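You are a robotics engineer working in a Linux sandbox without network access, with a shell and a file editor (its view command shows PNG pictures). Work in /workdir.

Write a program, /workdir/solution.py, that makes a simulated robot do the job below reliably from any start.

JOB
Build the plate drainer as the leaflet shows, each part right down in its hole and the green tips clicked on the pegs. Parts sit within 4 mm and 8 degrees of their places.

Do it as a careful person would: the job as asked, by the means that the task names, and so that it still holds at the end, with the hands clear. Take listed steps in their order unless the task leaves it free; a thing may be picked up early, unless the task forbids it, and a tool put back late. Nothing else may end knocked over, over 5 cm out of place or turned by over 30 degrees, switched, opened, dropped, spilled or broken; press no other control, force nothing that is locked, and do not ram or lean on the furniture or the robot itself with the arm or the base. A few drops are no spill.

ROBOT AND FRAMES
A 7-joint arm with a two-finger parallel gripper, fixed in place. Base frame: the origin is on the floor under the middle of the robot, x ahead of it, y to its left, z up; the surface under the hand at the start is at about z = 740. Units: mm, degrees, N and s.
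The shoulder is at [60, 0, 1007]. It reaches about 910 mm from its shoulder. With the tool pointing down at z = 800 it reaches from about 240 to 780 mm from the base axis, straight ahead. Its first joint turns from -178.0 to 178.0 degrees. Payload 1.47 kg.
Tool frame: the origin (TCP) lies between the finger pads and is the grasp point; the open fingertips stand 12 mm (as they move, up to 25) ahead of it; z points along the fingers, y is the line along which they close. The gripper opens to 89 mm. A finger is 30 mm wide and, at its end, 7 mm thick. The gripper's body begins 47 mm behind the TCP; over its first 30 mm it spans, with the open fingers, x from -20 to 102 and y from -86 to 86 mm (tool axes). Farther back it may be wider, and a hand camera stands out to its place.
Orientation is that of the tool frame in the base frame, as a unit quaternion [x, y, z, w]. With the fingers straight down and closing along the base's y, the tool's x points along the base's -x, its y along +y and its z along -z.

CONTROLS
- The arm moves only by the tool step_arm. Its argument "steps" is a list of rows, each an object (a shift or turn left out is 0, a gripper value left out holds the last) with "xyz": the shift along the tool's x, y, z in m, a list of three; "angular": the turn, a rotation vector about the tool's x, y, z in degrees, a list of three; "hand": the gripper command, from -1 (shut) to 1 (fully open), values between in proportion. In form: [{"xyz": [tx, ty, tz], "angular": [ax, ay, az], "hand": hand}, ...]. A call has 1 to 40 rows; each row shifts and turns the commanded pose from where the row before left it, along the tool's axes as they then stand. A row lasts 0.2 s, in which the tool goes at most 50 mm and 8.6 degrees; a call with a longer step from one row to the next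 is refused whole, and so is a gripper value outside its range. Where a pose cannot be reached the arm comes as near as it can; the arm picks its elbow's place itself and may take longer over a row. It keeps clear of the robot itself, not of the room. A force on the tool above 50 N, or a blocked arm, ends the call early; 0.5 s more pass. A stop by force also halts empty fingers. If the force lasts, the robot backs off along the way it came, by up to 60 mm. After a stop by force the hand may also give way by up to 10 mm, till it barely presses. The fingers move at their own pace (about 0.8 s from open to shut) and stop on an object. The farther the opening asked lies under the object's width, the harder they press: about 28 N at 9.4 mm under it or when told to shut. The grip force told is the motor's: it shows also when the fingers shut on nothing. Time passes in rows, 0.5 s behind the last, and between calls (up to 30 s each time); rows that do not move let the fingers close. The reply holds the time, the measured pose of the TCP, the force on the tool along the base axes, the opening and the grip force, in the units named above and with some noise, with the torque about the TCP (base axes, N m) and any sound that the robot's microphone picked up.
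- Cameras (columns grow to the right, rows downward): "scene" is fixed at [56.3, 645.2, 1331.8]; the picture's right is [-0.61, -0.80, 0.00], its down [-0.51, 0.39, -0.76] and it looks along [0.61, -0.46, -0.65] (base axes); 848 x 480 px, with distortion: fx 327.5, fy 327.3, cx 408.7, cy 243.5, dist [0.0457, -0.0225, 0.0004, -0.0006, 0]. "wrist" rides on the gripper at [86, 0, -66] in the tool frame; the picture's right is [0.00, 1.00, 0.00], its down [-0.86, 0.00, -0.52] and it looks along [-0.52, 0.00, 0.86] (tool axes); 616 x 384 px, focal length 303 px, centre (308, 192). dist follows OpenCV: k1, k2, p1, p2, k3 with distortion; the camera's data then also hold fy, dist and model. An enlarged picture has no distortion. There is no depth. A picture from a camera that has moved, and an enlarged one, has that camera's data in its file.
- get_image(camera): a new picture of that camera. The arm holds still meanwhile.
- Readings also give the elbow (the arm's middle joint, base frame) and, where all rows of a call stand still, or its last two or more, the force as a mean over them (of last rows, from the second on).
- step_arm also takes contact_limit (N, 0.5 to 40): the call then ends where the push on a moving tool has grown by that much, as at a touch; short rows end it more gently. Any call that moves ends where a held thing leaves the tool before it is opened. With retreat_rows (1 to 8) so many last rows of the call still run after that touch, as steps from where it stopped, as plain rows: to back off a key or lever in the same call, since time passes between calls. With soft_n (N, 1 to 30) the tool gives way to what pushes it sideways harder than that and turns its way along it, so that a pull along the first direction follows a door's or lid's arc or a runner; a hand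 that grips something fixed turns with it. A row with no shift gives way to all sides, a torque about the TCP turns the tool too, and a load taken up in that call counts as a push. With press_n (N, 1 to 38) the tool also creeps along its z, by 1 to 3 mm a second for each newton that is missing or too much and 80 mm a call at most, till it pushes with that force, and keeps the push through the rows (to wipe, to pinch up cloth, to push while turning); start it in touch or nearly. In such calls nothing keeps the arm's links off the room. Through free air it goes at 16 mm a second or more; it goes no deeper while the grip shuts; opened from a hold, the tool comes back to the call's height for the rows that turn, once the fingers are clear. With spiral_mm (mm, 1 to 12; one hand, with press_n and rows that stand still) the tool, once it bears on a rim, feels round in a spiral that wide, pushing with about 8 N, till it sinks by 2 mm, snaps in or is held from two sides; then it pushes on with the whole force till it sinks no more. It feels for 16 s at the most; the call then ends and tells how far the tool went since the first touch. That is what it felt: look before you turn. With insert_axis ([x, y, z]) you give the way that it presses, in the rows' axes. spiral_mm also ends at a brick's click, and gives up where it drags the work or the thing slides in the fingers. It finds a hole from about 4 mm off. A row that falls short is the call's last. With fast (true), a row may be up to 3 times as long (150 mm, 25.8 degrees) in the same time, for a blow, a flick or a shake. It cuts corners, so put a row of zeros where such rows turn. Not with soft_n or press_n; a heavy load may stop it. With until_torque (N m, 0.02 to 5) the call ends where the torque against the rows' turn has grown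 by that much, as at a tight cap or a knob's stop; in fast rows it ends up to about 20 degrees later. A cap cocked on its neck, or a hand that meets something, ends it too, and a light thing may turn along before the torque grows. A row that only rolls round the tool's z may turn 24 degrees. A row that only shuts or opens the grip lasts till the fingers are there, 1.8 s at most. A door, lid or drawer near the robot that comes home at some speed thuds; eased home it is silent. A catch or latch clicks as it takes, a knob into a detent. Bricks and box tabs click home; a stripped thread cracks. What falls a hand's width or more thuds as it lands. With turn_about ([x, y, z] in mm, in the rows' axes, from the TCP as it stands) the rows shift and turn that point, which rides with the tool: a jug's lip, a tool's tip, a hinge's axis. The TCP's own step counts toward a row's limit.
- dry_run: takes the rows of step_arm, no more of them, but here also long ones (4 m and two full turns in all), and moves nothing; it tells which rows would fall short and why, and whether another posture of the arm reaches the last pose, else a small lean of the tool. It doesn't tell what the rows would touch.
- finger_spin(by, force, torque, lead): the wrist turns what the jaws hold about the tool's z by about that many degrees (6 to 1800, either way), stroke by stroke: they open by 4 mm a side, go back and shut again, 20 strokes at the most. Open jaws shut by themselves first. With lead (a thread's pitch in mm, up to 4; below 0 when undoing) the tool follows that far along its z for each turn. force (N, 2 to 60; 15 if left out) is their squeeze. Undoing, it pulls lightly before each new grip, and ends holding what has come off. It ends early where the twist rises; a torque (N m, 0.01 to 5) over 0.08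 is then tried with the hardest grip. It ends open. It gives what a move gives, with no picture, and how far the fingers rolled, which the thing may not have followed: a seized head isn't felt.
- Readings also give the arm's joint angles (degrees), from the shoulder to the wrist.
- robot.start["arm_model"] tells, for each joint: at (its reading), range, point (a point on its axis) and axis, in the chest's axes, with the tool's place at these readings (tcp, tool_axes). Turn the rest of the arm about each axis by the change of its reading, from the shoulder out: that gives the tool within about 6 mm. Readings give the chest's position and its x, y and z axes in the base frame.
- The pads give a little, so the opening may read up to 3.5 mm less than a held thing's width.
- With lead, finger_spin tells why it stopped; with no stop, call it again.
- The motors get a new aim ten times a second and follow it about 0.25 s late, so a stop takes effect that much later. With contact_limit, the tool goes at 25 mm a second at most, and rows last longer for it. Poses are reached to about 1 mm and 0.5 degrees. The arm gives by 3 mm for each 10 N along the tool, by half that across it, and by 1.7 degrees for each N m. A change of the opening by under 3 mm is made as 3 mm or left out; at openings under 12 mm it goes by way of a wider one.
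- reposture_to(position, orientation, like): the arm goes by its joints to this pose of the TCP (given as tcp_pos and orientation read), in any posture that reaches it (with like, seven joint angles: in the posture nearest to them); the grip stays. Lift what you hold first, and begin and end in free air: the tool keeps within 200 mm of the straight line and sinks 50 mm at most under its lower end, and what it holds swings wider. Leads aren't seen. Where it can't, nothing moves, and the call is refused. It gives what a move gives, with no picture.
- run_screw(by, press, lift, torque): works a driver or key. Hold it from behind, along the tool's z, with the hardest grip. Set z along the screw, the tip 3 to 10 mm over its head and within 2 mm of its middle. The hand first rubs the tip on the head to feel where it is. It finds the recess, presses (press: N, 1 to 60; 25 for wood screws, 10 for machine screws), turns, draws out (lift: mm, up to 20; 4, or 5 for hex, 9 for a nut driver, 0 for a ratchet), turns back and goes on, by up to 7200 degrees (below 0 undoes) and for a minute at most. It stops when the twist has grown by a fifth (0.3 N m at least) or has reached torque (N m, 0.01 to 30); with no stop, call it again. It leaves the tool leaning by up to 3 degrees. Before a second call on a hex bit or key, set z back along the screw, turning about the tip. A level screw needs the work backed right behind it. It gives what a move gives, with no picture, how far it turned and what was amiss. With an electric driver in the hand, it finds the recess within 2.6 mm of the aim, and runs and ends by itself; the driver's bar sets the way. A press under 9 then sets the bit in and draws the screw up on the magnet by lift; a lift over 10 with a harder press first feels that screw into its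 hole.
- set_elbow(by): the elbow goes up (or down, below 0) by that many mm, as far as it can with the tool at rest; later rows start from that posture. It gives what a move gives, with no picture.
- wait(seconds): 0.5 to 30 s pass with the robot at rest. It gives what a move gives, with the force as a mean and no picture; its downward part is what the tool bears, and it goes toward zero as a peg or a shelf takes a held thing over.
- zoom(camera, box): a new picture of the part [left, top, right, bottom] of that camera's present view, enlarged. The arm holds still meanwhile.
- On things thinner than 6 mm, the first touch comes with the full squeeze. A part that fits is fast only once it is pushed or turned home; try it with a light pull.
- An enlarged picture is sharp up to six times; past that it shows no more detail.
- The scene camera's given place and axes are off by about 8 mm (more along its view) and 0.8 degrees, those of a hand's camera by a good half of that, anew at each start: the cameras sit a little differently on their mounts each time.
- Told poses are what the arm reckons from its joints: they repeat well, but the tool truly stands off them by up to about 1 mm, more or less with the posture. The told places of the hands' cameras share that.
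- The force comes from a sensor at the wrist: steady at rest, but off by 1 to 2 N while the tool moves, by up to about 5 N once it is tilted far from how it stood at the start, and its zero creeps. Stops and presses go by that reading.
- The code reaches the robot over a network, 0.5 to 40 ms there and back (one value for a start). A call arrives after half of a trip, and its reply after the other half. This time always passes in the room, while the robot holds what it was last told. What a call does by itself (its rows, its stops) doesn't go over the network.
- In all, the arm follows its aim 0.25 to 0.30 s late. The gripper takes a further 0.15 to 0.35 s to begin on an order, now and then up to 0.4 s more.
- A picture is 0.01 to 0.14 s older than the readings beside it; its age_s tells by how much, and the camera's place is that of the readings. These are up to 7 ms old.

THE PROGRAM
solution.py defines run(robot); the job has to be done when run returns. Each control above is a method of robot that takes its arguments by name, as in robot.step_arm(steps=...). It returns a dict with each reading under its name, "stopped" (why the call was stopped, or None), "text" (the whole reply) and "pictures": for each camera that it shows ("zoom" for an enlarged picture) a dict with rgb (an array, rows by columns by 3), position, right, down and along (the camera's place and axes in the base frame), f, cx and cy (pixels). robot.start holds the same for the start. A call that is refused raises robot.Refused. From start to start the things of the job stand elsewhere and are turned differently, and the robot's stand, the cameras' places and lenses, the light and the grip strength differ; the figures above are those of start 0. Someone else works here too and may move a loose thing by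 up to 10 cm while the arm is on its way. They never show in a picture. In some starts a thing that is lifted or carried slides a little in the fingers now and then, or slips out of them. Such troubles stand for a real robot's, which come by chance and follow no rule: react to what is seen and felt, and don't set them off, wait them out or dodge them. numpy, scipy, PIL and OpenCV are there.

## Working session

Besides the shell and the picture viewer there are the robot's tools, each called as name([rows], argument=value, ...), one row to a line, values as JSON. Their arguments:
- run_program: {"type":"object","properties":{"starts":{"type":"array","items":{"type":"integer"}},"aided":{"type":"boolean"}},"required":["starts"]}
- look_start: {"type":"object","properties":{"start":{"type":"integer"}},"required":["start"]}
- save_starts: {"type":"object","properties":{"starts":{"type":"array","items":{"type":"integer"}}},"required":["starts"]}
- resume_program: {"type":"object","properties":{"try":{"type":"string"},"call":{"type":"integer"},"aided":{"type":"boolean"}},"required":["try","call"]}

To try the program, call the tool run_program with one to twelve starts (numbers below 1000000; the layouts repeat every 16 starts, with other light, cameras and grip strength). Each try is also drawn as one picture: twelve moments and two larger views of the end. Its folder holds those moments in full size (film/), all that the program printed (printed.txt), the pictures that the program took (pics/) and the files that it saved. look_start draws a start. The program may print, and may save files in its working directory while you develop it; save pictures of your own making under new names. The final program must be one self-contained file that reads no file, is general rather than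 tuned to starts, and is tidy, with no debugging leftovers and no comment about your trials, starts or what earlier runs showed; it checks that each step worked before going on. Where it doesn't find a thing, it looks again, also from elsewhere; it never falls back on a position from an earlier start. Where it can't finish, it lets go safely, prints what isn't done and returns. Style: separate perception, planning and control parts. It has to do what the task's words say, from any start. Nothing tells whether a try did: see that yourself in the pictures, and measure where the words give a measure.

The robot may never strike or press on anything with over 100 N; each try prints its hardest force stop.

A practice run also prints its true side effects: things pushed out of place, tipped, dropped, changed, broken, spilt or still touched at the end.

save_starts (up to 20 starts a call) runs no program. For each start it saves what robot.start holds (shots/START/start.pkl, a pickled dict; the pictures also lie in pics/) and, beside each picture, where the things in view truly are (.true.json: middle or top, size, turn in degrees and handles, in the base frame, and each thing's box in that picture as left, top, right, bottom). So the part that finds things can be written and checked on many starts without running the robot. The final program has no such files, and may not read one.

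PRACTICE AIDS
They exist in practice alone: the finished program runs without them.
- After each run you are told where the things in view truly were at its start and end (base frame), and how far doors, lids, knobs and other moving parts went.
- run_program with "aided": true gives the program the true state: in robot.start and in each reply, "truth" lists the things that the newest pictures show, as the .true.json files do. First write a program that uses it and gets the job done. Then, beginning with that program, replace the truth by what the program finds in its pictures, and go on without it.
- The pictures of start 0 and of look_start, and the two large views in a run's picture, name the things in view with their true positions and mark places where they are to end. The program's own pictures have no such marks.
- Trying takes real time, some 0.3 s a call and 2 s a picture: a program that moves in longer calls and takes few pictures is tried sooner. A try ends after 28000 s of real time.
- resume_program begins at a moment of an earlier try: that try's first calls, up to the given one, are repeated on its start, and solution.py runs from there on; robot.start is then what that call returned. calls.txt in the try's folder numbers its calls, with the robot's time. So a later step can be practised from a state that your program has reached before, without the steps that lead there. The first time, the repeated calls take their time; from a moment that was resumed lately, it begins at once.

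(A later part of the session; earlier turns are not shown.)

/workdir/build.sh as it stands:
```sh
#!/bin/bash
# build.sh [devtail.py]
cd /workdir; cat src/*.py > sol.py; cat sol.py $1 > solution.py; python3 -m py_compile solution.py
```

```bash
cd /workdir && cat mkdev.py && cat tmp/t74.py && cat tmp/t75.py && cat lf.sh lg.sh && ls src
```

```text
"""mkdev.py [resume=run:seat[:lost]] [drops=all|hoop,peg..] [seed=N] [upto=seatname] [extra=file] -> solution.py for practice"""
import sys,base64,os,pickle
o=dict(a.split('=') for a in sys.argv[1:])
os.system('./build.sh dev_tail.py')
s='\nOPT=%r\n'%o
if 'resume' in o:
    run,seat,*lost=o['resume'].split(':')
    b=open(f'runs/{run}/state_{seat}.pkl','rb').read(); print('call',pickle.loads(b)['call'])
    s+='import base64\nST=pickle.loads(base64.b64decode(%r))\n'%base64.b64encode(b)+'''
_init2=Builder.__init__
def _rinit(s,robot):
    st=dict(ST['start']); st.update(robot.set_elbow(by=0.1) if 'tcp_pos' not in robot.start else robot.start); st['pictures']=robot.get_image(camera='wrist')['pictures']; st['arm_model']=ST['start']['arm_model']; robot.start=st
    _init2(s,robot); R=s.room; KN={k.name:k for k in KIT}
    R.board,R.table_level=ST['board'],ST['level']; R.parts=[Part(KN[n],p) for n,p,_ in ST['parts']]
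    R.supports=[Slab(*x) for x in ST['supports']]; R.supports[1]=BoardSlab(R.board); R.fixtures=[Slab(*x) for x in ST['fixtures']]
    old=[f for f in R.fixtures if abs(f.high[0]-57)<.1]
    if old:
        R.fixtures=[f for f in R.fixtures if f not in old]; ps=np.array([f.pose for f in old]); R.supports.append(Slab(shift((*origin(ps).mean(0)[:2],R.table_level+10))@turn(Z,heading(ps[:,:3,0].mean(0))),(*-RACK_HALF,0),(*RACK_HALF,16)))
    s.camera.error,s.camera.white=ST['error'],ST['white']
    for p,(n,_,name) in zip(R.parts,ST['parts']):
        if name: p.seat=[x for x in s.to_do if x.name==name][0]; p.seat.part=p
    s.survey=lambda:None
    lost=OPT['resume'].split(':')[2:]
    if lost:
        def survey():
            DEV['seat']='lost'; kind=[x for x in s.to_do if x.part is None][0].kind
            p=min([p for p in R.parts if p.kind is kind and p.seat is None],key=lambda p:length((p.middle-origin(s.arm.pose))[:2]) if lost[0]=='near' else length(p.middle-origin(R.board)))
            p.pose=shift((origin(s.arm.pose)-p.middle)*(1,1,0))@p.pose; s.relocate(p)
        s.survey=survey
Builder.__init__=_rinit
'''
s+='''
_fill=Builder.fill
def _fill2(s,seat):
    if DEV.get('done') or seat.part or seat.kind in DEV.setdefault('skip',[]) or (seat.host and not seat.host.part): return
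    if OPT.get('keep'):
        try: _fill(s,seat)
        except Trouble as e:
            print('FAILED',seat.name,e); DEV['skip'].append(seat.kind); DEV['done']=len(DEV['skip'])>=int(OPT['keep']); s.withdraw()
    else: _fill(s,seat)
    if seat.name.replace(' ','')==OPT.get('upto'): DEV['done']=True
Builder.fill=_fill2
'''
if 'drops' in o:
    s+='''
_way=Room.way_out; _follow=Arm.follow; _legs=Room.route
def _way2(s,*a):
    rng=DEV.setdefault('rng',np.random.default_rng(int(OPT.get('seed',0))+int(abs(s.board[0,3])*1000))); name=DEV['seat']
    if name not in DEV.setdefault('dropped',[]) and (OPT['drops']=='all' or any(name.replace(' ','').startswith(k) for k in OPT['drops'].split(','))):
        DEV['dropped'].append(name)
        if rng.random()<float(OPT.get('p',1)): DEV['arm']='early' if rng.random()<float(OPT.get('early',.65)) else 'any'
    return _way(s,*a)
def _legs2(s,*a):
    legs=_legs(s,*a)
    how=DEV.pop('arm',None) if legs else None
    if how: DEV['left']=int(DEV['rng'].integers(0,min(sum(map(len,legs)),5 if how=='early' else 99)))
    return legs
def _follow2(s,poses,**k):
    if 'left' not in DEV: return _follow(s,poses,**k)
    n=DEV.pop('left')
    if n>=len(poses): DEV['left']=n-len(poses); return _follow(s,poses,**k)
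    step=s.step; B=DEV['B']
    def st(rows,**k):
        rows[max(0,n-2)]['hand']=min(1,2*(B.grasp.width+8)/WIDEST-1); return step(rows,**k)
    s.step=st; _follow(s,poses[:n+1],**k); del s.step
    s.step([{}]*3); print('DROP',DEV['seat'],_inb(origin(s.pose)).round()); s.grip(0.0); return False
Room.way_out=_way2; Room.route=_legs2; Arm.follow=_follow2
'''
if 'extra' in o: s+=open(o['extra']).read()
open('solution.py','a').write(s)
import numpy as np
D={100:([(325,396),(303,417),(280,441),(260,461)],[(389,332),(368,354),(347,374)],[(356,518),(412,462),(469,405),(526,348)]),
101:([(410,200),(410,234),(411,260),(410,294)],[(410,112),(410,140),(410,172)],[(518,265),(518,185),(518,105),(518,25)]),
102:([(254,467),(231,491),(214,508),(191,530)],[(319,403),(296,424),(274,447)],[(285,589),(342,532),(398,476),(455,419)]),
103:([(257,465),(231,490),(215,507),(193,529)],[(319,403),(298,424),(276,445)],[(285,588),(342,532),(398,476),(455,419)]),
104:([(325,466),(301,490),(286,507),(262,531)],[(389,403),(368,424),(345,447)],[(355,589),(412,533),(469,476),(525,420)]),
105:([(217,505),(196,526),(177,544),(153,568)],[(282,440),(261,459),(240,481)],[(250,624),(306,568),(363,511),(420,454)]),
106:([(325,466),(302,491),(281,512),(262,531)],[(389,404),(368,425),(347,445)],[(356,589),(412,533),(469,476),(525,419)]),
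107:([(396,395),(373,420),(354,439),(331,462)],[(460,332),(437,355),(416,376)],[(427,518),(483,462),(540,405),(596,348)]),
108:([(461,201),(461,229),(461,260),(460,294)],[(461,109),(461,140),(460,170)],[(568,265),(568,185),(568,105),(568,25)]),
109:([(461,204),(460,230),(460,260),(461,290)],[(460,110),(461,139),(460,170)],[(568,265),(568,185),(568,105),(568,25)]),
110:([(252,399),(234,417),(214,438),(192,460)],[(319,333),(298,354),(276,375)],[(285,518),(341,462),(398,405),(455,349)]),
111:([(290,361),(270,381),(247,404),(227,424)],[(353,299),(333,318),(311,340)],[(320,483),(377,426),(434,369),(490,313)])}
for s,(T,L,P) in D.items():
    P=np.array(P,float); v=P[0]-P[3]; a=np.radians(45*round(np.degrees(np.arctan2(v[1],v[0]))/45)); v=np.array([np.cos(a),np.sin(a)]); u=np.array([v[1],-v[0]]); c=P.mean(0)-68*u
    print(s,'tall dv',((np.array(T)-c)@v-[55,85,115,145]).round(1),'du',((np.array(T)-c)@u+40).round(1),'low dv',((np.array(L)-c)@v-[-35,-5,25]).round(1))
from dv import *
import re,sys
from scipy.spatial.transform import Rotation as Ro
def P(r):
    p=shift(r['tcp_pos']); p[:3,:3]=Ro.from_quat(r['orientation']).as_matrix(); return p
rows=[]
for run in sorted(glob.glob('runs/%s_start*'%sys.argv[1])):
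    tr=pickle.load(open(run+'/trace.pkl','rb'))
    for h in range(1,5):
        S=sorted(glob.glob(run+'/o*_hoop%d_seat.pkl'%h)); C=sorted(glob.glob(run+'/o*_hoop%d_check.pkl'%h))
        if not S or not C: continue
        d=pickle.load(open(S[-1],'rb')); c=pickle.load(open(C[-1],'rb'))
        intool=inverse(d['tool'])@d['items'][0][1]; B=d['items'][1][1]; home=B@shift((*HOOP_SEATS[h-1],-18.5))
        T=[t for t in tr if t[1]=='hoop %d'%h]
        i=max(k for k,t in enumerate(T) if 'steps' in t[2] and t[2]['steps'][0].get('hand',-1)>-.95)
        j=max(k for k,t in enumerate(T[:i]) if t[2].get('press_n',0)>5)
        bar=lambda t:place(inverse(home)@P(t[3])@intool,105*Z)-105*Z
        foot=place(inverse(home)@P(T[i-1][3])@intool,0*Z)
        ch=inverse(home)@c['items'][0][1]; lean=np.degrees(np.arcsin(ch[1,2]))
        F=home[:3,:3].T@(np.array(T[i-1][3]['mean force'])-T[i+1][3]['wrist_force'])
        tz=home[:3,:3].T@axis_z(d['tool'])
        rows.append((lean,run[9:],h,bar(T[j]).round(1),bar(T[i-1]).round(1),bar(T[i])[1].round(1),foot[1].round(1),F.round(1),tz.round(1)))
for r in sorted(rows,key=lambda r:r[0]): print('%.1f'%r[0],*r[1:])
#!/bin/bash
# lf.sh run : only the seats with incidents
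python3 - "$@" <<'P'
import sys,re
t=open(f'runs/{sys.argv[1]}/log.txt').read()
for b in t.split('\n== ')[1:]:
    name=b.split(' t ')[0].replace(' ','')
    if (len(sys.argv)>2 and name in sys.argv[2:]) or (len(sys.argv)==2 and re.search('DROP|relocate|FAILED|left the|BOARD',b)):
        L=[l for l in b.split('\n') if not re.match(r'   ! (check_hold|follow_route|travel|fill)|  reposture|  relocate|  hunt',l) and 'snap' not in l and 'thud' not in l]
        if len(sys.argv)==2: L=[l for l in L if not re.match(r'  (press|check q|inhand|mouth|confirm|inspect|plan)|    flat',l)]
        L=[re.sub(' +',' ',l.replace(", ''",'').replace('the commanded pose','').replace('the force on the tool changed by as much as was asked','contact'))[:int(__import__('os').environ.get('W',130))] for l in L]
        n=int(__import__('os').environ.get('N',14)); print('==','\n'.join(L[:n])+('\n ...(%d) '%len(L)+L[-1] if len(L)>n else ''))
P
#!/bin/bash
# lg.sh run from to  : compact log
sed -n "/== $2/,/== ${3:-zzz}/p" runs/$1/log.txt | grep -v "^   ! \(check_hold\|follow_route\|travel\|fill\)\|^  File\|^    [a-z~^]*[(.:~^]\|^  relocate" | sed 's/np.float64//g; s/  */ /g; s/the commanded pose is now the measured one//' | cut -c1-${W:-210}
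10_geometry.py
20_kit.py
30_perception.py
40_planning.py
50_control.py
60_job.py
70_build.py
```

```bash
cd /workdir && python3 mkdev.py resume=031_start110:hoop1 upto=hoop7 && cat dev_tail.py | head -120
```

```text
call 203


import pickle,time,traceback
from PIL import Image
np.set_printoptions(precision=2,suppress=True,linewidth=170)
DEV=dict(seat='survey',n=0,depth=0,B=None,trace=[],save=True)
class Rec:
    def __init__(s,robot): s.r=robot; s.start=robot.start; s.Refused=robot.Refused; s.n=0
    def __getattr__(s,n):
        def f(**k):
            r=getattr(s.r,n)(**k); s.n+=1; DEV['call']=s.n
            if r.get('truth') is not None and r.get('pictures'):
                T=r['truth']; T=T.get('things',T) if isinstance(T,dict) else T; DEV['truths']=DEV.get('truths',[])[-2:]+[T]
            if 'tcp_pos' in r:
                extra=[l for l in r['text'].split('\n') if l.split(':')[0] not in('stops so far','t','tcp_pos','orientation','wrist_force','mean force','torque','width','gripper_force','joint angles','elbow','chest position','chest axes',"joints allow a turn about the tool's z of")]
                DEV['trace'].append((s.n,DEV['seat'],k,{a:b for a,b in r.items() if a not in('pictures','truth')}))
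                if extra or r['stopped']: print('   #%d'%s.n,r['t'],extra,r['tcp_pos'],r['wrist_force'],r['width'])
            return r
        return f
def _draw(view,items):
    im=cv2.resize(view.rgb.astype(np.uint8),None,fx=2,fy=2,interpolation=cv2.INTER_CUBIC)
    for kind,pose,col in items:
        _,px,n,w=view.expect(kind.outline,pose)
        for p in px[w>0]: cv2.circle(im,(int(round(2*p[0]+.5)),int(round(2*p[1]+.5))),1,col,-1)
    return im
def _save(tag,views,items):
    DEV['n']+=1
    for i,v in enumerate(views):
        Image.fromarray(_draw(v,items)).save('o%03d_%s_%s%d.jpg'%(DEV['n'],DEV['seat'].replace(' ',''),tag,i),quality=85)
    B=DEV['B']
    pickle.dump(dict(views=[(v.rgb.astype(np.uint8),v.told,v.focal,v.centre,v.opening) for v in views],items=[(k.name,p) for k,p,c in items],tool=B.arm.pose,error=B.camera.error,white=B.camera.white,board=B.room.board,prior=DEV.get('prior'),truths=DEV.get('truths')),open('o%03d_%s_%s.pkl'%(DEV['n'],DEV['seat'].replace(' ',''),tag),'wb'))
def _wrap(cls,name,before=None,after=None):
    f=getattr(cls,name)
    def g(s,*a,**k):
        st=before(s,*a,**k) if before else None
        try: r=f(s,*a,**k)
        except Trouble as e:
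            print('   !',name,repr(e)); raise
        if after: after(s,r,st,*a,**k)
        return r
    setattr(cls,name,g)
NAMES={'cutlery pot':'pot','pot drain insert':'insert','peg tip':'tip','glass peg':'peg','tall plate hoop':'tall hoop','low saucer hoop':'low hoop'}
def _true(kind,pose):
    c=[x for T in DEV.get('truths',[])[-1:] for x in T if NAMES.get(x['name'])==kind.name]
    if not c: return ''
    m=place(pose,kind.middle); x=min(c,key=lambda x:length(x['centre']-m))
    return 'ERR %s tilt %d/%d'%((m-x['centre']).round().astype(int),angle_between(axis_z(pose),Z),x['tilt'])
def _inb(p): return place(inverse(DEV['B'].room.board),p)
_refine=refine
def refine(kind,views,*a,**k):
    f=_refine(kind,views,*a,**k); DEV['last']=(f,views); return f
def _seat(s,seat): DEV['seat']=seat.name; print('==',seat.name,'t',s.arm.reply['t'],'#',DEV.get('call'))
_wrap(Builder,'fill',_seat)
def _surveyed(s,r,st):
    print('board',origin(s.room.board),round(heading(s.room.board[:3,0]),2),'cam',origin(s.camera.error),turn_of(s.camera.error),{k.name:s.missing(k) for k in KIT if s.missing(k)})
    print([(p.kind.name[:3],*_inb(p.middle).round().astype(int).tolist(),round(angle_between(axis_z(p.pose),Z))) for p in s.room.parts if not p.in_holder])
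_wrap(Builder,'survey',None,_surveyed)
_wrap(Planner,'plan',lambda s,*a:time.process_time(),lambda s,r,st,*a:print('  plan %.1f lean %.0f twist %.0f grasp %d stop %s cpu %.1f'%(r.cost,angle_between(axis_z(r.tool),-Z),s.room.kinematics.twist(r.tool),s.part.kind.grasps.index(r.grasp),None if r.stopover is None else _inb(place(r.stopover,s.part.kind.middle)).round(),time.process_time()-st) if r.grasp else '  no plan'))
_confirm=Builder.confirm
def _conf(s,part):
    p0=part.pose
    try: return _confirm(s,part)
    finally:
        f,views=DEV['last']; DEV['prior']=p0; _save('pick',views,[(f.kind,f.pose,(255,0,0))])
        print('  confirm q %.2f moved'%f.quality,place(f.pose,f.kind.middle)-place(p0,f.kind.middle),'tilt %.1f'%angle_between(axis_z(f.pose),Z))
Builder.confirm=_conf
def _inhand(s,r,st,views,*a):
    d=s.in_tool@inverse(st); DEV['hand']=r; DEV['prior']=s.arm.pose@st
    if r.quality<.7 or length(origin(s.in_tool)-origin(st))>8: _save('hand',views[:1],[(r.kind,r.pose,(255,0,0))])
    print('  inhand q %.2f foot'%r.quality,origin(s.in_tool)-origin(st),'rot',turn_of(d),'w',s.arm.opening)
_wrap(Builder,'look_in_hand',lambda s,*a:s.in_tool,_inhand)
def _mouth(s,r,st,seat,views):
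    f=DEV['bearer']; DEV['mouth']=r; h=DEV['hand']
    print('  mouth q %.2f'%f.quality,origin(r)-origin(st),'tilt %.1f'%angle_between(axis_z(f.pose),Z))
    _save('seat',views,[(h.kind,h.pose,(255,0,0)),(f.kind,f.pose,(0,0,255))])
_wrap(Builder,'look_at_mouth',lambda s,seat,v:s.mouth_of(seat),_mouth)
_wrap(Builder,'fit_bearer',lambda s,*a:DEV.update(quiet=1),lambda s,r,*a:DEV.update(bearer=r,quiet=0))
def _pressed(s,r,st,force,*a,**k):
    B=DEV['B']
    if force>1.6 and B.held and 'mouth' in DEV:
        feet=lambda T:place(inverse(DEV['mouth'])@T@B.in_tool,B.held.kind.feet)
        f0,f1=feet(st[0]),feet(s.pose); ref=np.abs(B.held.kind.feet)*np.sign(f0)*(1,0,0)
        print('  press %g #%d from'%(force,DEV['call']),(f0-ref).round(1).tolist(),'to',(f1-ref).round(1).tolist(),'F',s.reply['wrist_force'],'dt %.1f'%(s.reply['t']-st[1]))
_wrap(Arm,'press',lambda s,*a,**k:(s.pose,s.reply['t']),_pressed)
_wrap(Builder,'relocate',lambda s,p:print('  relocate',p.kind.name,_inb(p.middle).round()),lambda s,r,st,p:print('  ->',s.room.parts[-1].kind.name,_inb(s.room.parts[-1].middle).round(),round(angle_between(axis_z(s.room.parts[-1].pose),Z)),'missing',s.missing(p.kind),_true(s.room.parts[-1].kind,s.room.parts[-1].pose)))
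_wrap(Builder,'take',None,lambda s,r,st,*a:r or print('  take: no room'))
_wrap(Builder,'try_travel',None,lambda s,r,st,g:r or print('  NOWAY',_inb(origin(g)).round())); _wrap(Builder,'track_board',lambda s,v:s.room.board,lambda s,r,st,v:r and print('  BOARD moved',origin(inverse(st)@s.room.board),turn_of(inverse(st)@s.room.board)[2])); _wrap(Builder,'check_hold'); _wrap(Arm,'reposture',lambda s,*a:s.reply['joint angles'],lambda s,r,st,*a:print('  reposture',st[:3],'->',s.reply['joint angles'][:3]))
_wrap(Builder,'follow_route',None,lambda s,r,st,g:r or print('  SHORT',origin(inverse(g)@s.arm.pose).round(),turn_of(inverse(g)@s.arm.pose).round(),s.arm.reply['joint angles']))
_wrap(Builder,'click_with_fingertips',None,lambda s,r,st,*a:print('  fingertips',r))
_fis=fit_in_seat
def fit_in_seat(kind,views,home,*a):
    f=_fis(kind,views,home,*a)
    if DEV.get('quiet'): return f
    DEV['prior']=home; a[-1] and _save('check',views,[(kind,f.pose,(255,0,0))])
    print('  check q %.2f off'%f.quality,place(inverse(home)@f.pose,kind.middle)-kind.middle,'tilt %.1f'%angle_between(axis_z(f.pose),Z)); return f
_wrap(Builder,'hunt',lambda s,k,n:print('  hunt',k.name,_inb(n).round()))
def _fl(fits): return [(round(float(f.quality),2),*_inb(place(f.pose,f.kind.middle)).round().astype(int).tolist(),round(angle_between(axis_z(f.pose),Z)),'' if DEV['B'].is_new(f,0) else 'X') for f in fits[:3]]
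_wrap(Builder,'look_from_round',None,lambda s,r,*a,**k:DEV.update(views=r))
_fw=fit_wires
def fit_wires(kind,views,*a,**k):
    f=_fw(kind,views,*a,**k); DEV['last']=(f[0],views); return f
def _askew(s,r,st,kind,views,centre,radius):
    out=[]
    for f in r:
        if all(length(place(f.pose,kind.middle)-place(o.pose,kind.middle))>15 for o in out): out.append(f)
    print('    strays',len(views),_fl(out)); DEV['prior']=(centre,radius,[(p.kind.name,p.pose) for p in s.room.parts],kind.name)
    _save('hunt',views,[(f.kind,f.pose,(255,0,0)) for f in [f for f in r if s.is_new(f,0.45)][:1]])
_wrap(Builder,'spot_strays',None,_askew)
def _insp(s,r,st,p,*a):
    DEV['prior']=(st,0,[(q.kind.name,q.pose) for q in s.room.parts if q is not p],p.kind.name)
    print('  inspect %.2f'%r,_inb(p.middle).round(),axis_z(inverse(s.room.board)@p.pose),_true(p.kind,p.pose)); _save('inspect',DEV['views'],[(p.kind,p.pose,(255,0,0))])
_wrap(Builder,'inspect',lambda s,p,*a:p.pose,_insp)
_init=Builder.__init__
def _binit(s,robot): _init(s,robot); DEV['B']=s
Builder.__init__=_binit
_run=run
def _dump(s,seat):
    R=s.room
    pickle.dump(dict(board=R.board,level=R.table_level,parts=[(p.kind.name,p.pose,p.seat and p.seat.name) for p in R.parts],supports=[(x.pose,x.low,x.high) for x in R.supports],fixtures=[(x.pose,x.low,x.high) for x in R.fixtures],error=s.camera.error,white=s.camera.white,call=DEV.get('call'),start={k:v for k,v in s.start.items() if k!='pictures'}),open('state_%s.pkl'%seat.name.replace(' ',''),'wb'))
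_wrap(Builder,'fill',_dump)
```

resume_program(try="031_start110", call=203)

```text
start 110: the program ran to its end; ended at 544 s after 190 calls; force stops 0; side effects: none; picture: runs/035_start110/film.png
truly, at the start (base frame, mm): tall plate hoop middle [22.0, 671.0, 804.0], turned -45.0 degrees; tall plate hoop middle [69.0, 624.0, 804.0], turned -45.0 degrees; tall plate hoop middle [92.0, 601.0, 804.0], turned -45.0 degrees; tall plate hoop middle [139.0, 554.0, 804.0], turned -45.0 degrees; low saucer hoop middle [48.0, 645.0, 788.0], turned -45.0 degrees; low saucer hoop middle [118.0, 575.0, 788.0], turned -45.0 degrees; low saucer hoop middle [165.0, 528.0, 788.0], turned -45.0 degrees; glass peg middle [442.0, 187.0, 807.0], turned -45.0 degrees; glass peg middle [482.0, 148.0, 807.0], turned -45.0 degrees; glass peg middle [521.0, 108.0, 807.0], turned -45.0 degrees; glass peg middle [561.0, 69.0, 807.0], turned -45.0 degrees; cutlery pot middle [564.0, 311.0, 797.0], turned -128.0 degrees; pot drain insert middle [633.0, 217.0, 809.0], turned -72.0 degrees; peg tip middle [351.0, 175.0, 761.0], turned -51.0 degrees; peg tip middle [386.0, 71.0, 761.0], turned -140.0 degrees; peg tip middle [482.0, 100.0, 761.0], turned 120.0 degrees
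truly, at the end (base frame, mm): tall plate hoop middle [255.0, 396.0, 812.0], turned -45.0 degrees; tall plate hoop middle [234.0, 417.0, 812.0], turned -45.0 degrees; tall plate hoop middle [213.0, 439.0, 812.0], turned -45.0 degrees; tall plate hoop middle [191.0, 460.0, 812.0], turned -45.0 degrees; low saucer hoop middle [319.0, 333.0, 796.0], turned -45.0 degrees; low saucer hoop middle [297.0, 354.0, 796.0], turned -45.0 degrees; low saucer hoop middle [275.0, 376.0, 796.0], turned 135.0 degrees; glass peg middle [285.0, 518.0, 815.0], turned -13.0 degrees; glass peg middle [341.0, 462.0, 815.0], turned 1.0 degrees; glass peg middle [398.0, 405.0, 815.0], turned -10.0 degrees; glass peg middle [455.0, 349.0, 815.0], turned -9.0 degrees; cutlery pot middle [564.0, 311.0, 797.0], turned -128.0 degrees; pot drain insert middle [633.0, 217.0, 809.0], turned -72.0 degrees; peg tip middle [285.0, 518.0, 872.0], turned -103.0 degrees; peg tip middle [341.0, 462.0, 872.0], turned -108.0 degrees; peg tip middle [398.0, 405.0, 872.0], turned 61.0 degrees
The plate drainer is built.  hoop 7 {'press 4 ': 7, 'check q': 20}
cpu 15 calls 190
```

```bash
cd /workdir && W=170 ./lg.sh 035_start110 'hoop 1' 'hoop 5' | grep -v "snap\|thud" | head -90
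```

```text
== hoop 1 t 289.3 # 1
 plan 0.0 lean 23 twist -38 grasp 0 stop None cpu 0.3
 confirm q 0.83 moved [-2.89 1.73 -0.56] tilt 9.2
 inhand q 0.88 foot [ 1.38 0.14 -0.09] rot [-0.11 0.62 0.15] w 5.7
 mouth q 0.89 [-0.21 -0.35 0.29] tilt 0.0
 press 4 #16 from [[1.1, 0.2, 2.3], [1.1, -0.1, 2.6]] to [[0.4, 0.0, -8.5], [0.4, 0.2, -8.7]] F [0.7, -1.2, -1.6] dt 2.1
 press 8 #17 from [[0.4, 0.0, -8.5], [0.4, 0.2, -8.7]] to [[0.3, 1.2, -25.1], [0.3, 1.3, -25.1]] F [-0.3, -2.2, 5.1] dt 2.6
 press 2.6 #18 from [[0.3, 1.2, -25.1], [0.3, 1.3, -25.1]] to [[0.0, 0.2, -25.2], [0.0, 0.4, -25.4]] F [0.6, -1.4, 1.8] dt 1.9
 check q 0.80 off [ 0.14 3.22 -0.14] tilt 3.9
 check q 0.81 off [-0.14 2.94 -2.26] tilt 3.7
 confirm q 0.85 moved [-0.21 -0.69 -0.03] tilt 4.4
 press 8 #29 from [[-0.6, -0.3, -18.3], [-0.6, -0.6, -18.7]] to [[-0.3, 1.3, -18.8], [-0.3, 1.1, -19.2]] F [-1.9, -4.0, 7.8] dt 1.8
 press 2.6 #30 from [[-0.3, 1.3, -18.8], [-0.3, 1.1, -19.2]] to [[-0.1, -0.5, -18.8], [-0.1, -0.8, -19.0]] F [-0.6, -1.7, 1.3] dt 1.9
 check q 0.82 off [ 0.47 -0.07 0.01] tilt 0.1
 check q 0.80 off [ 0.45 -0.09 -0.42] tilt 0.2
== hoop 2 t 329.4 # 33
 plan 0.2 lean 16 twist -42 grasp 1 stop None cpu 0.2
 confirm q 0.85 moved [-3.89 2.48 -0.42] tilt 8.5
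 inhand q 0.90 foot [ 0.76 0.32 -0.25] rot [-0.64 0.47 0. ] w 5.7
 mouth q 0.82 [-0.34 -0.49 0.09] tilt 0.0
 press 4 #48 from [[0.1, -0.0, 2.9], [0.1, 0.1, 2.9]] to [[0.6, 0.3, -6.0], [0.6, 0.5, -6.0]] F [-0.4, 1.5, 0.4] dt 2.1
 press 8 #49 from [[0.6, 0.3, -6.0], [0.6, 0.5, -6.0]] to [[0.6, 1.1, -18.8], [0.6, 0.9, -19.0]] F [-1.9, 0.4, 6.6] dt 2.8
 press 2.6 #51 from [[0.6, 1.1, -18.8], [0.6, 0.9, -19.0]] to [[0.5, 0.8, -18.8], [0.5, 0.7, -18.9]] F [-0.6, 1.2, 3.5] dt 3.8
 check q 0.88 off [ 0.06 2.61 -0.05] tilt 3.1
 check q 0.89 off [0.18 2.51 0.54] tilt 2.9
 confirm q 0.83 moved [-0.02 0.2 0.06] tilt 3.2
 press 8 #62 from [[1.1, 0.7, -17.8], [1.1, 0.7, -17.5]] to [[1.2, 0.9, -18.7], [1.2, 1.1, -18.4]] F [-2.8, -0.4, 8.4] dt 1.7
 press 2.6 #63 from [[1.2, 0.9, -18.7], [1.2, 1.1, -18.4]] to [[1.1, -0.0, -18.7], [1.1, -0.0, -18.4]] F [-0.9, 1.1, 3.4] dt 2.0
 check q 0.85 off [ 0.12 -0.14 0.01] tilt 0.1
 check q 0.85 off [ 0.18 -0.17 0.21] tilt 0.1
== hoop 3 t 370.8 # 66
 plan 0.1 lean 11 twist -45 grasp 1 stop None cpu 0.1
 confirm q 0.89 moved [-0.16 -0.02 0.03] tilt 8.9
 inhand q 0.85 foot [-0.31 0.47 -0.22] rot [-0.48 0.03 0.07] w 6.1
 mouth q 0.82 [ 0. -0.54 0.12] tilt 0.0
 press 4 #82 from [[-0.2, -0.5, 2.4], [-0.2, -0.4, 2.3]] to [[0.2, -0.3, -12.2], [0.2, -0.1, -12.3]] F [-0.3, 1.6, 0.4] dt 4.2
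 press 8 #83 from [[0.2, -0.3, -12.2], [0.2, -0.1, -12.3]] to [[0.5, 0.7, -18.8], [0.5, 0.6, -18.8]] F [-2.1, 0.1, 7.0] dt 2.2
 press 2.6 #86 from [[0.5, 0.7, -18.8], [0.5, 0.6, -18.8]] to [[0.5, -0.4, -18.6], [0.5, -0.2, -18.6]] F [-0.8, 1.3, 3.6] dt 5.8
 check q 0.84 off [-0.21 3.51 -0.11] tilt 4.2
 check q 0.86 off [-0.07 3.4 0.54] tilt 4.0
 confirm q 0.82 moved [0.22 0.22 0.01] tilt 4.3
 press 8 #97 from [[0.5, -0.1, -18.0], [0.5, 0.3, -17.9]] to [[0.7, 0.5, -19.0], [0.7, 0.9, -19.1]] F [-3.0, -1.4, 9.0] dt 1.8
 press 2.6 #98 from [[0.7, 0.5, -19.0], [0.7, 0.9, -19.1]] to [[0.7, 0.5, -18.9], [0.7, 0.9, -19.0]] F [-1.3, 0.6, 3.5] dt 1.9
 check q 0.85 off [ 0.2 -0.62 0.02] tilt 0.2
 check q 0.86 off [ 0.31 -0.7 0.54] tilt 0.4
== hoop 4 t 416.7 # 101
 plan 0.1 lean 16 twist -48 grasp 1 stop None cpu 0.3
 confirm q 0.86 moved [-4.09 2.64 -0.28] tilt 8.6
 inhand q 0.89 foot [ 0.42 1.95 -0.93] rot [-1.6 0.45 0.04] w 6.1
 mouth q 0.77 [-0.49 -0.63 0.15] tilt 0.0
 press 4 #117 from [[0.1, -0.3, 2.1], [0.1, -0.3, 2.0]] to [[0.1, 0.1, -12.0], [0.1, 0.2, -12.1]] F [-0.2, 1.5, 0.6] dt 4.3
 press 8 #118 from [[0.1, 0.1, -12.0], [0.1, 0.2, -12.1]] to [[0.6, 0.3, -18.3], [0.6, 0.5, -18.3]] F [-0.9, 0.9, 6.7] dt 2.2
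 press 2.6 #119 from [[0.6, 0.3, -18.3], [0.6, 0.5, -18.3]] to [[0.5, 0.1, -18.2], [0.5, 0.2, -18.3]] F [-0.9, 1.1, 3.7] dt 1.9
 check q 0.88 off [ 0.35 -0.08 0.02] tilt 0.2
 check q 0.88 off [ 0.44 -0.16 0.46] tilt 0.3
== hoop 5 t 446.0 # 122
```

```bash
cd /workdir && python3 mkdev.py && rm -rf tmp/src_036 && cp -r src tmp/src_036
```

```text
(no output)
```

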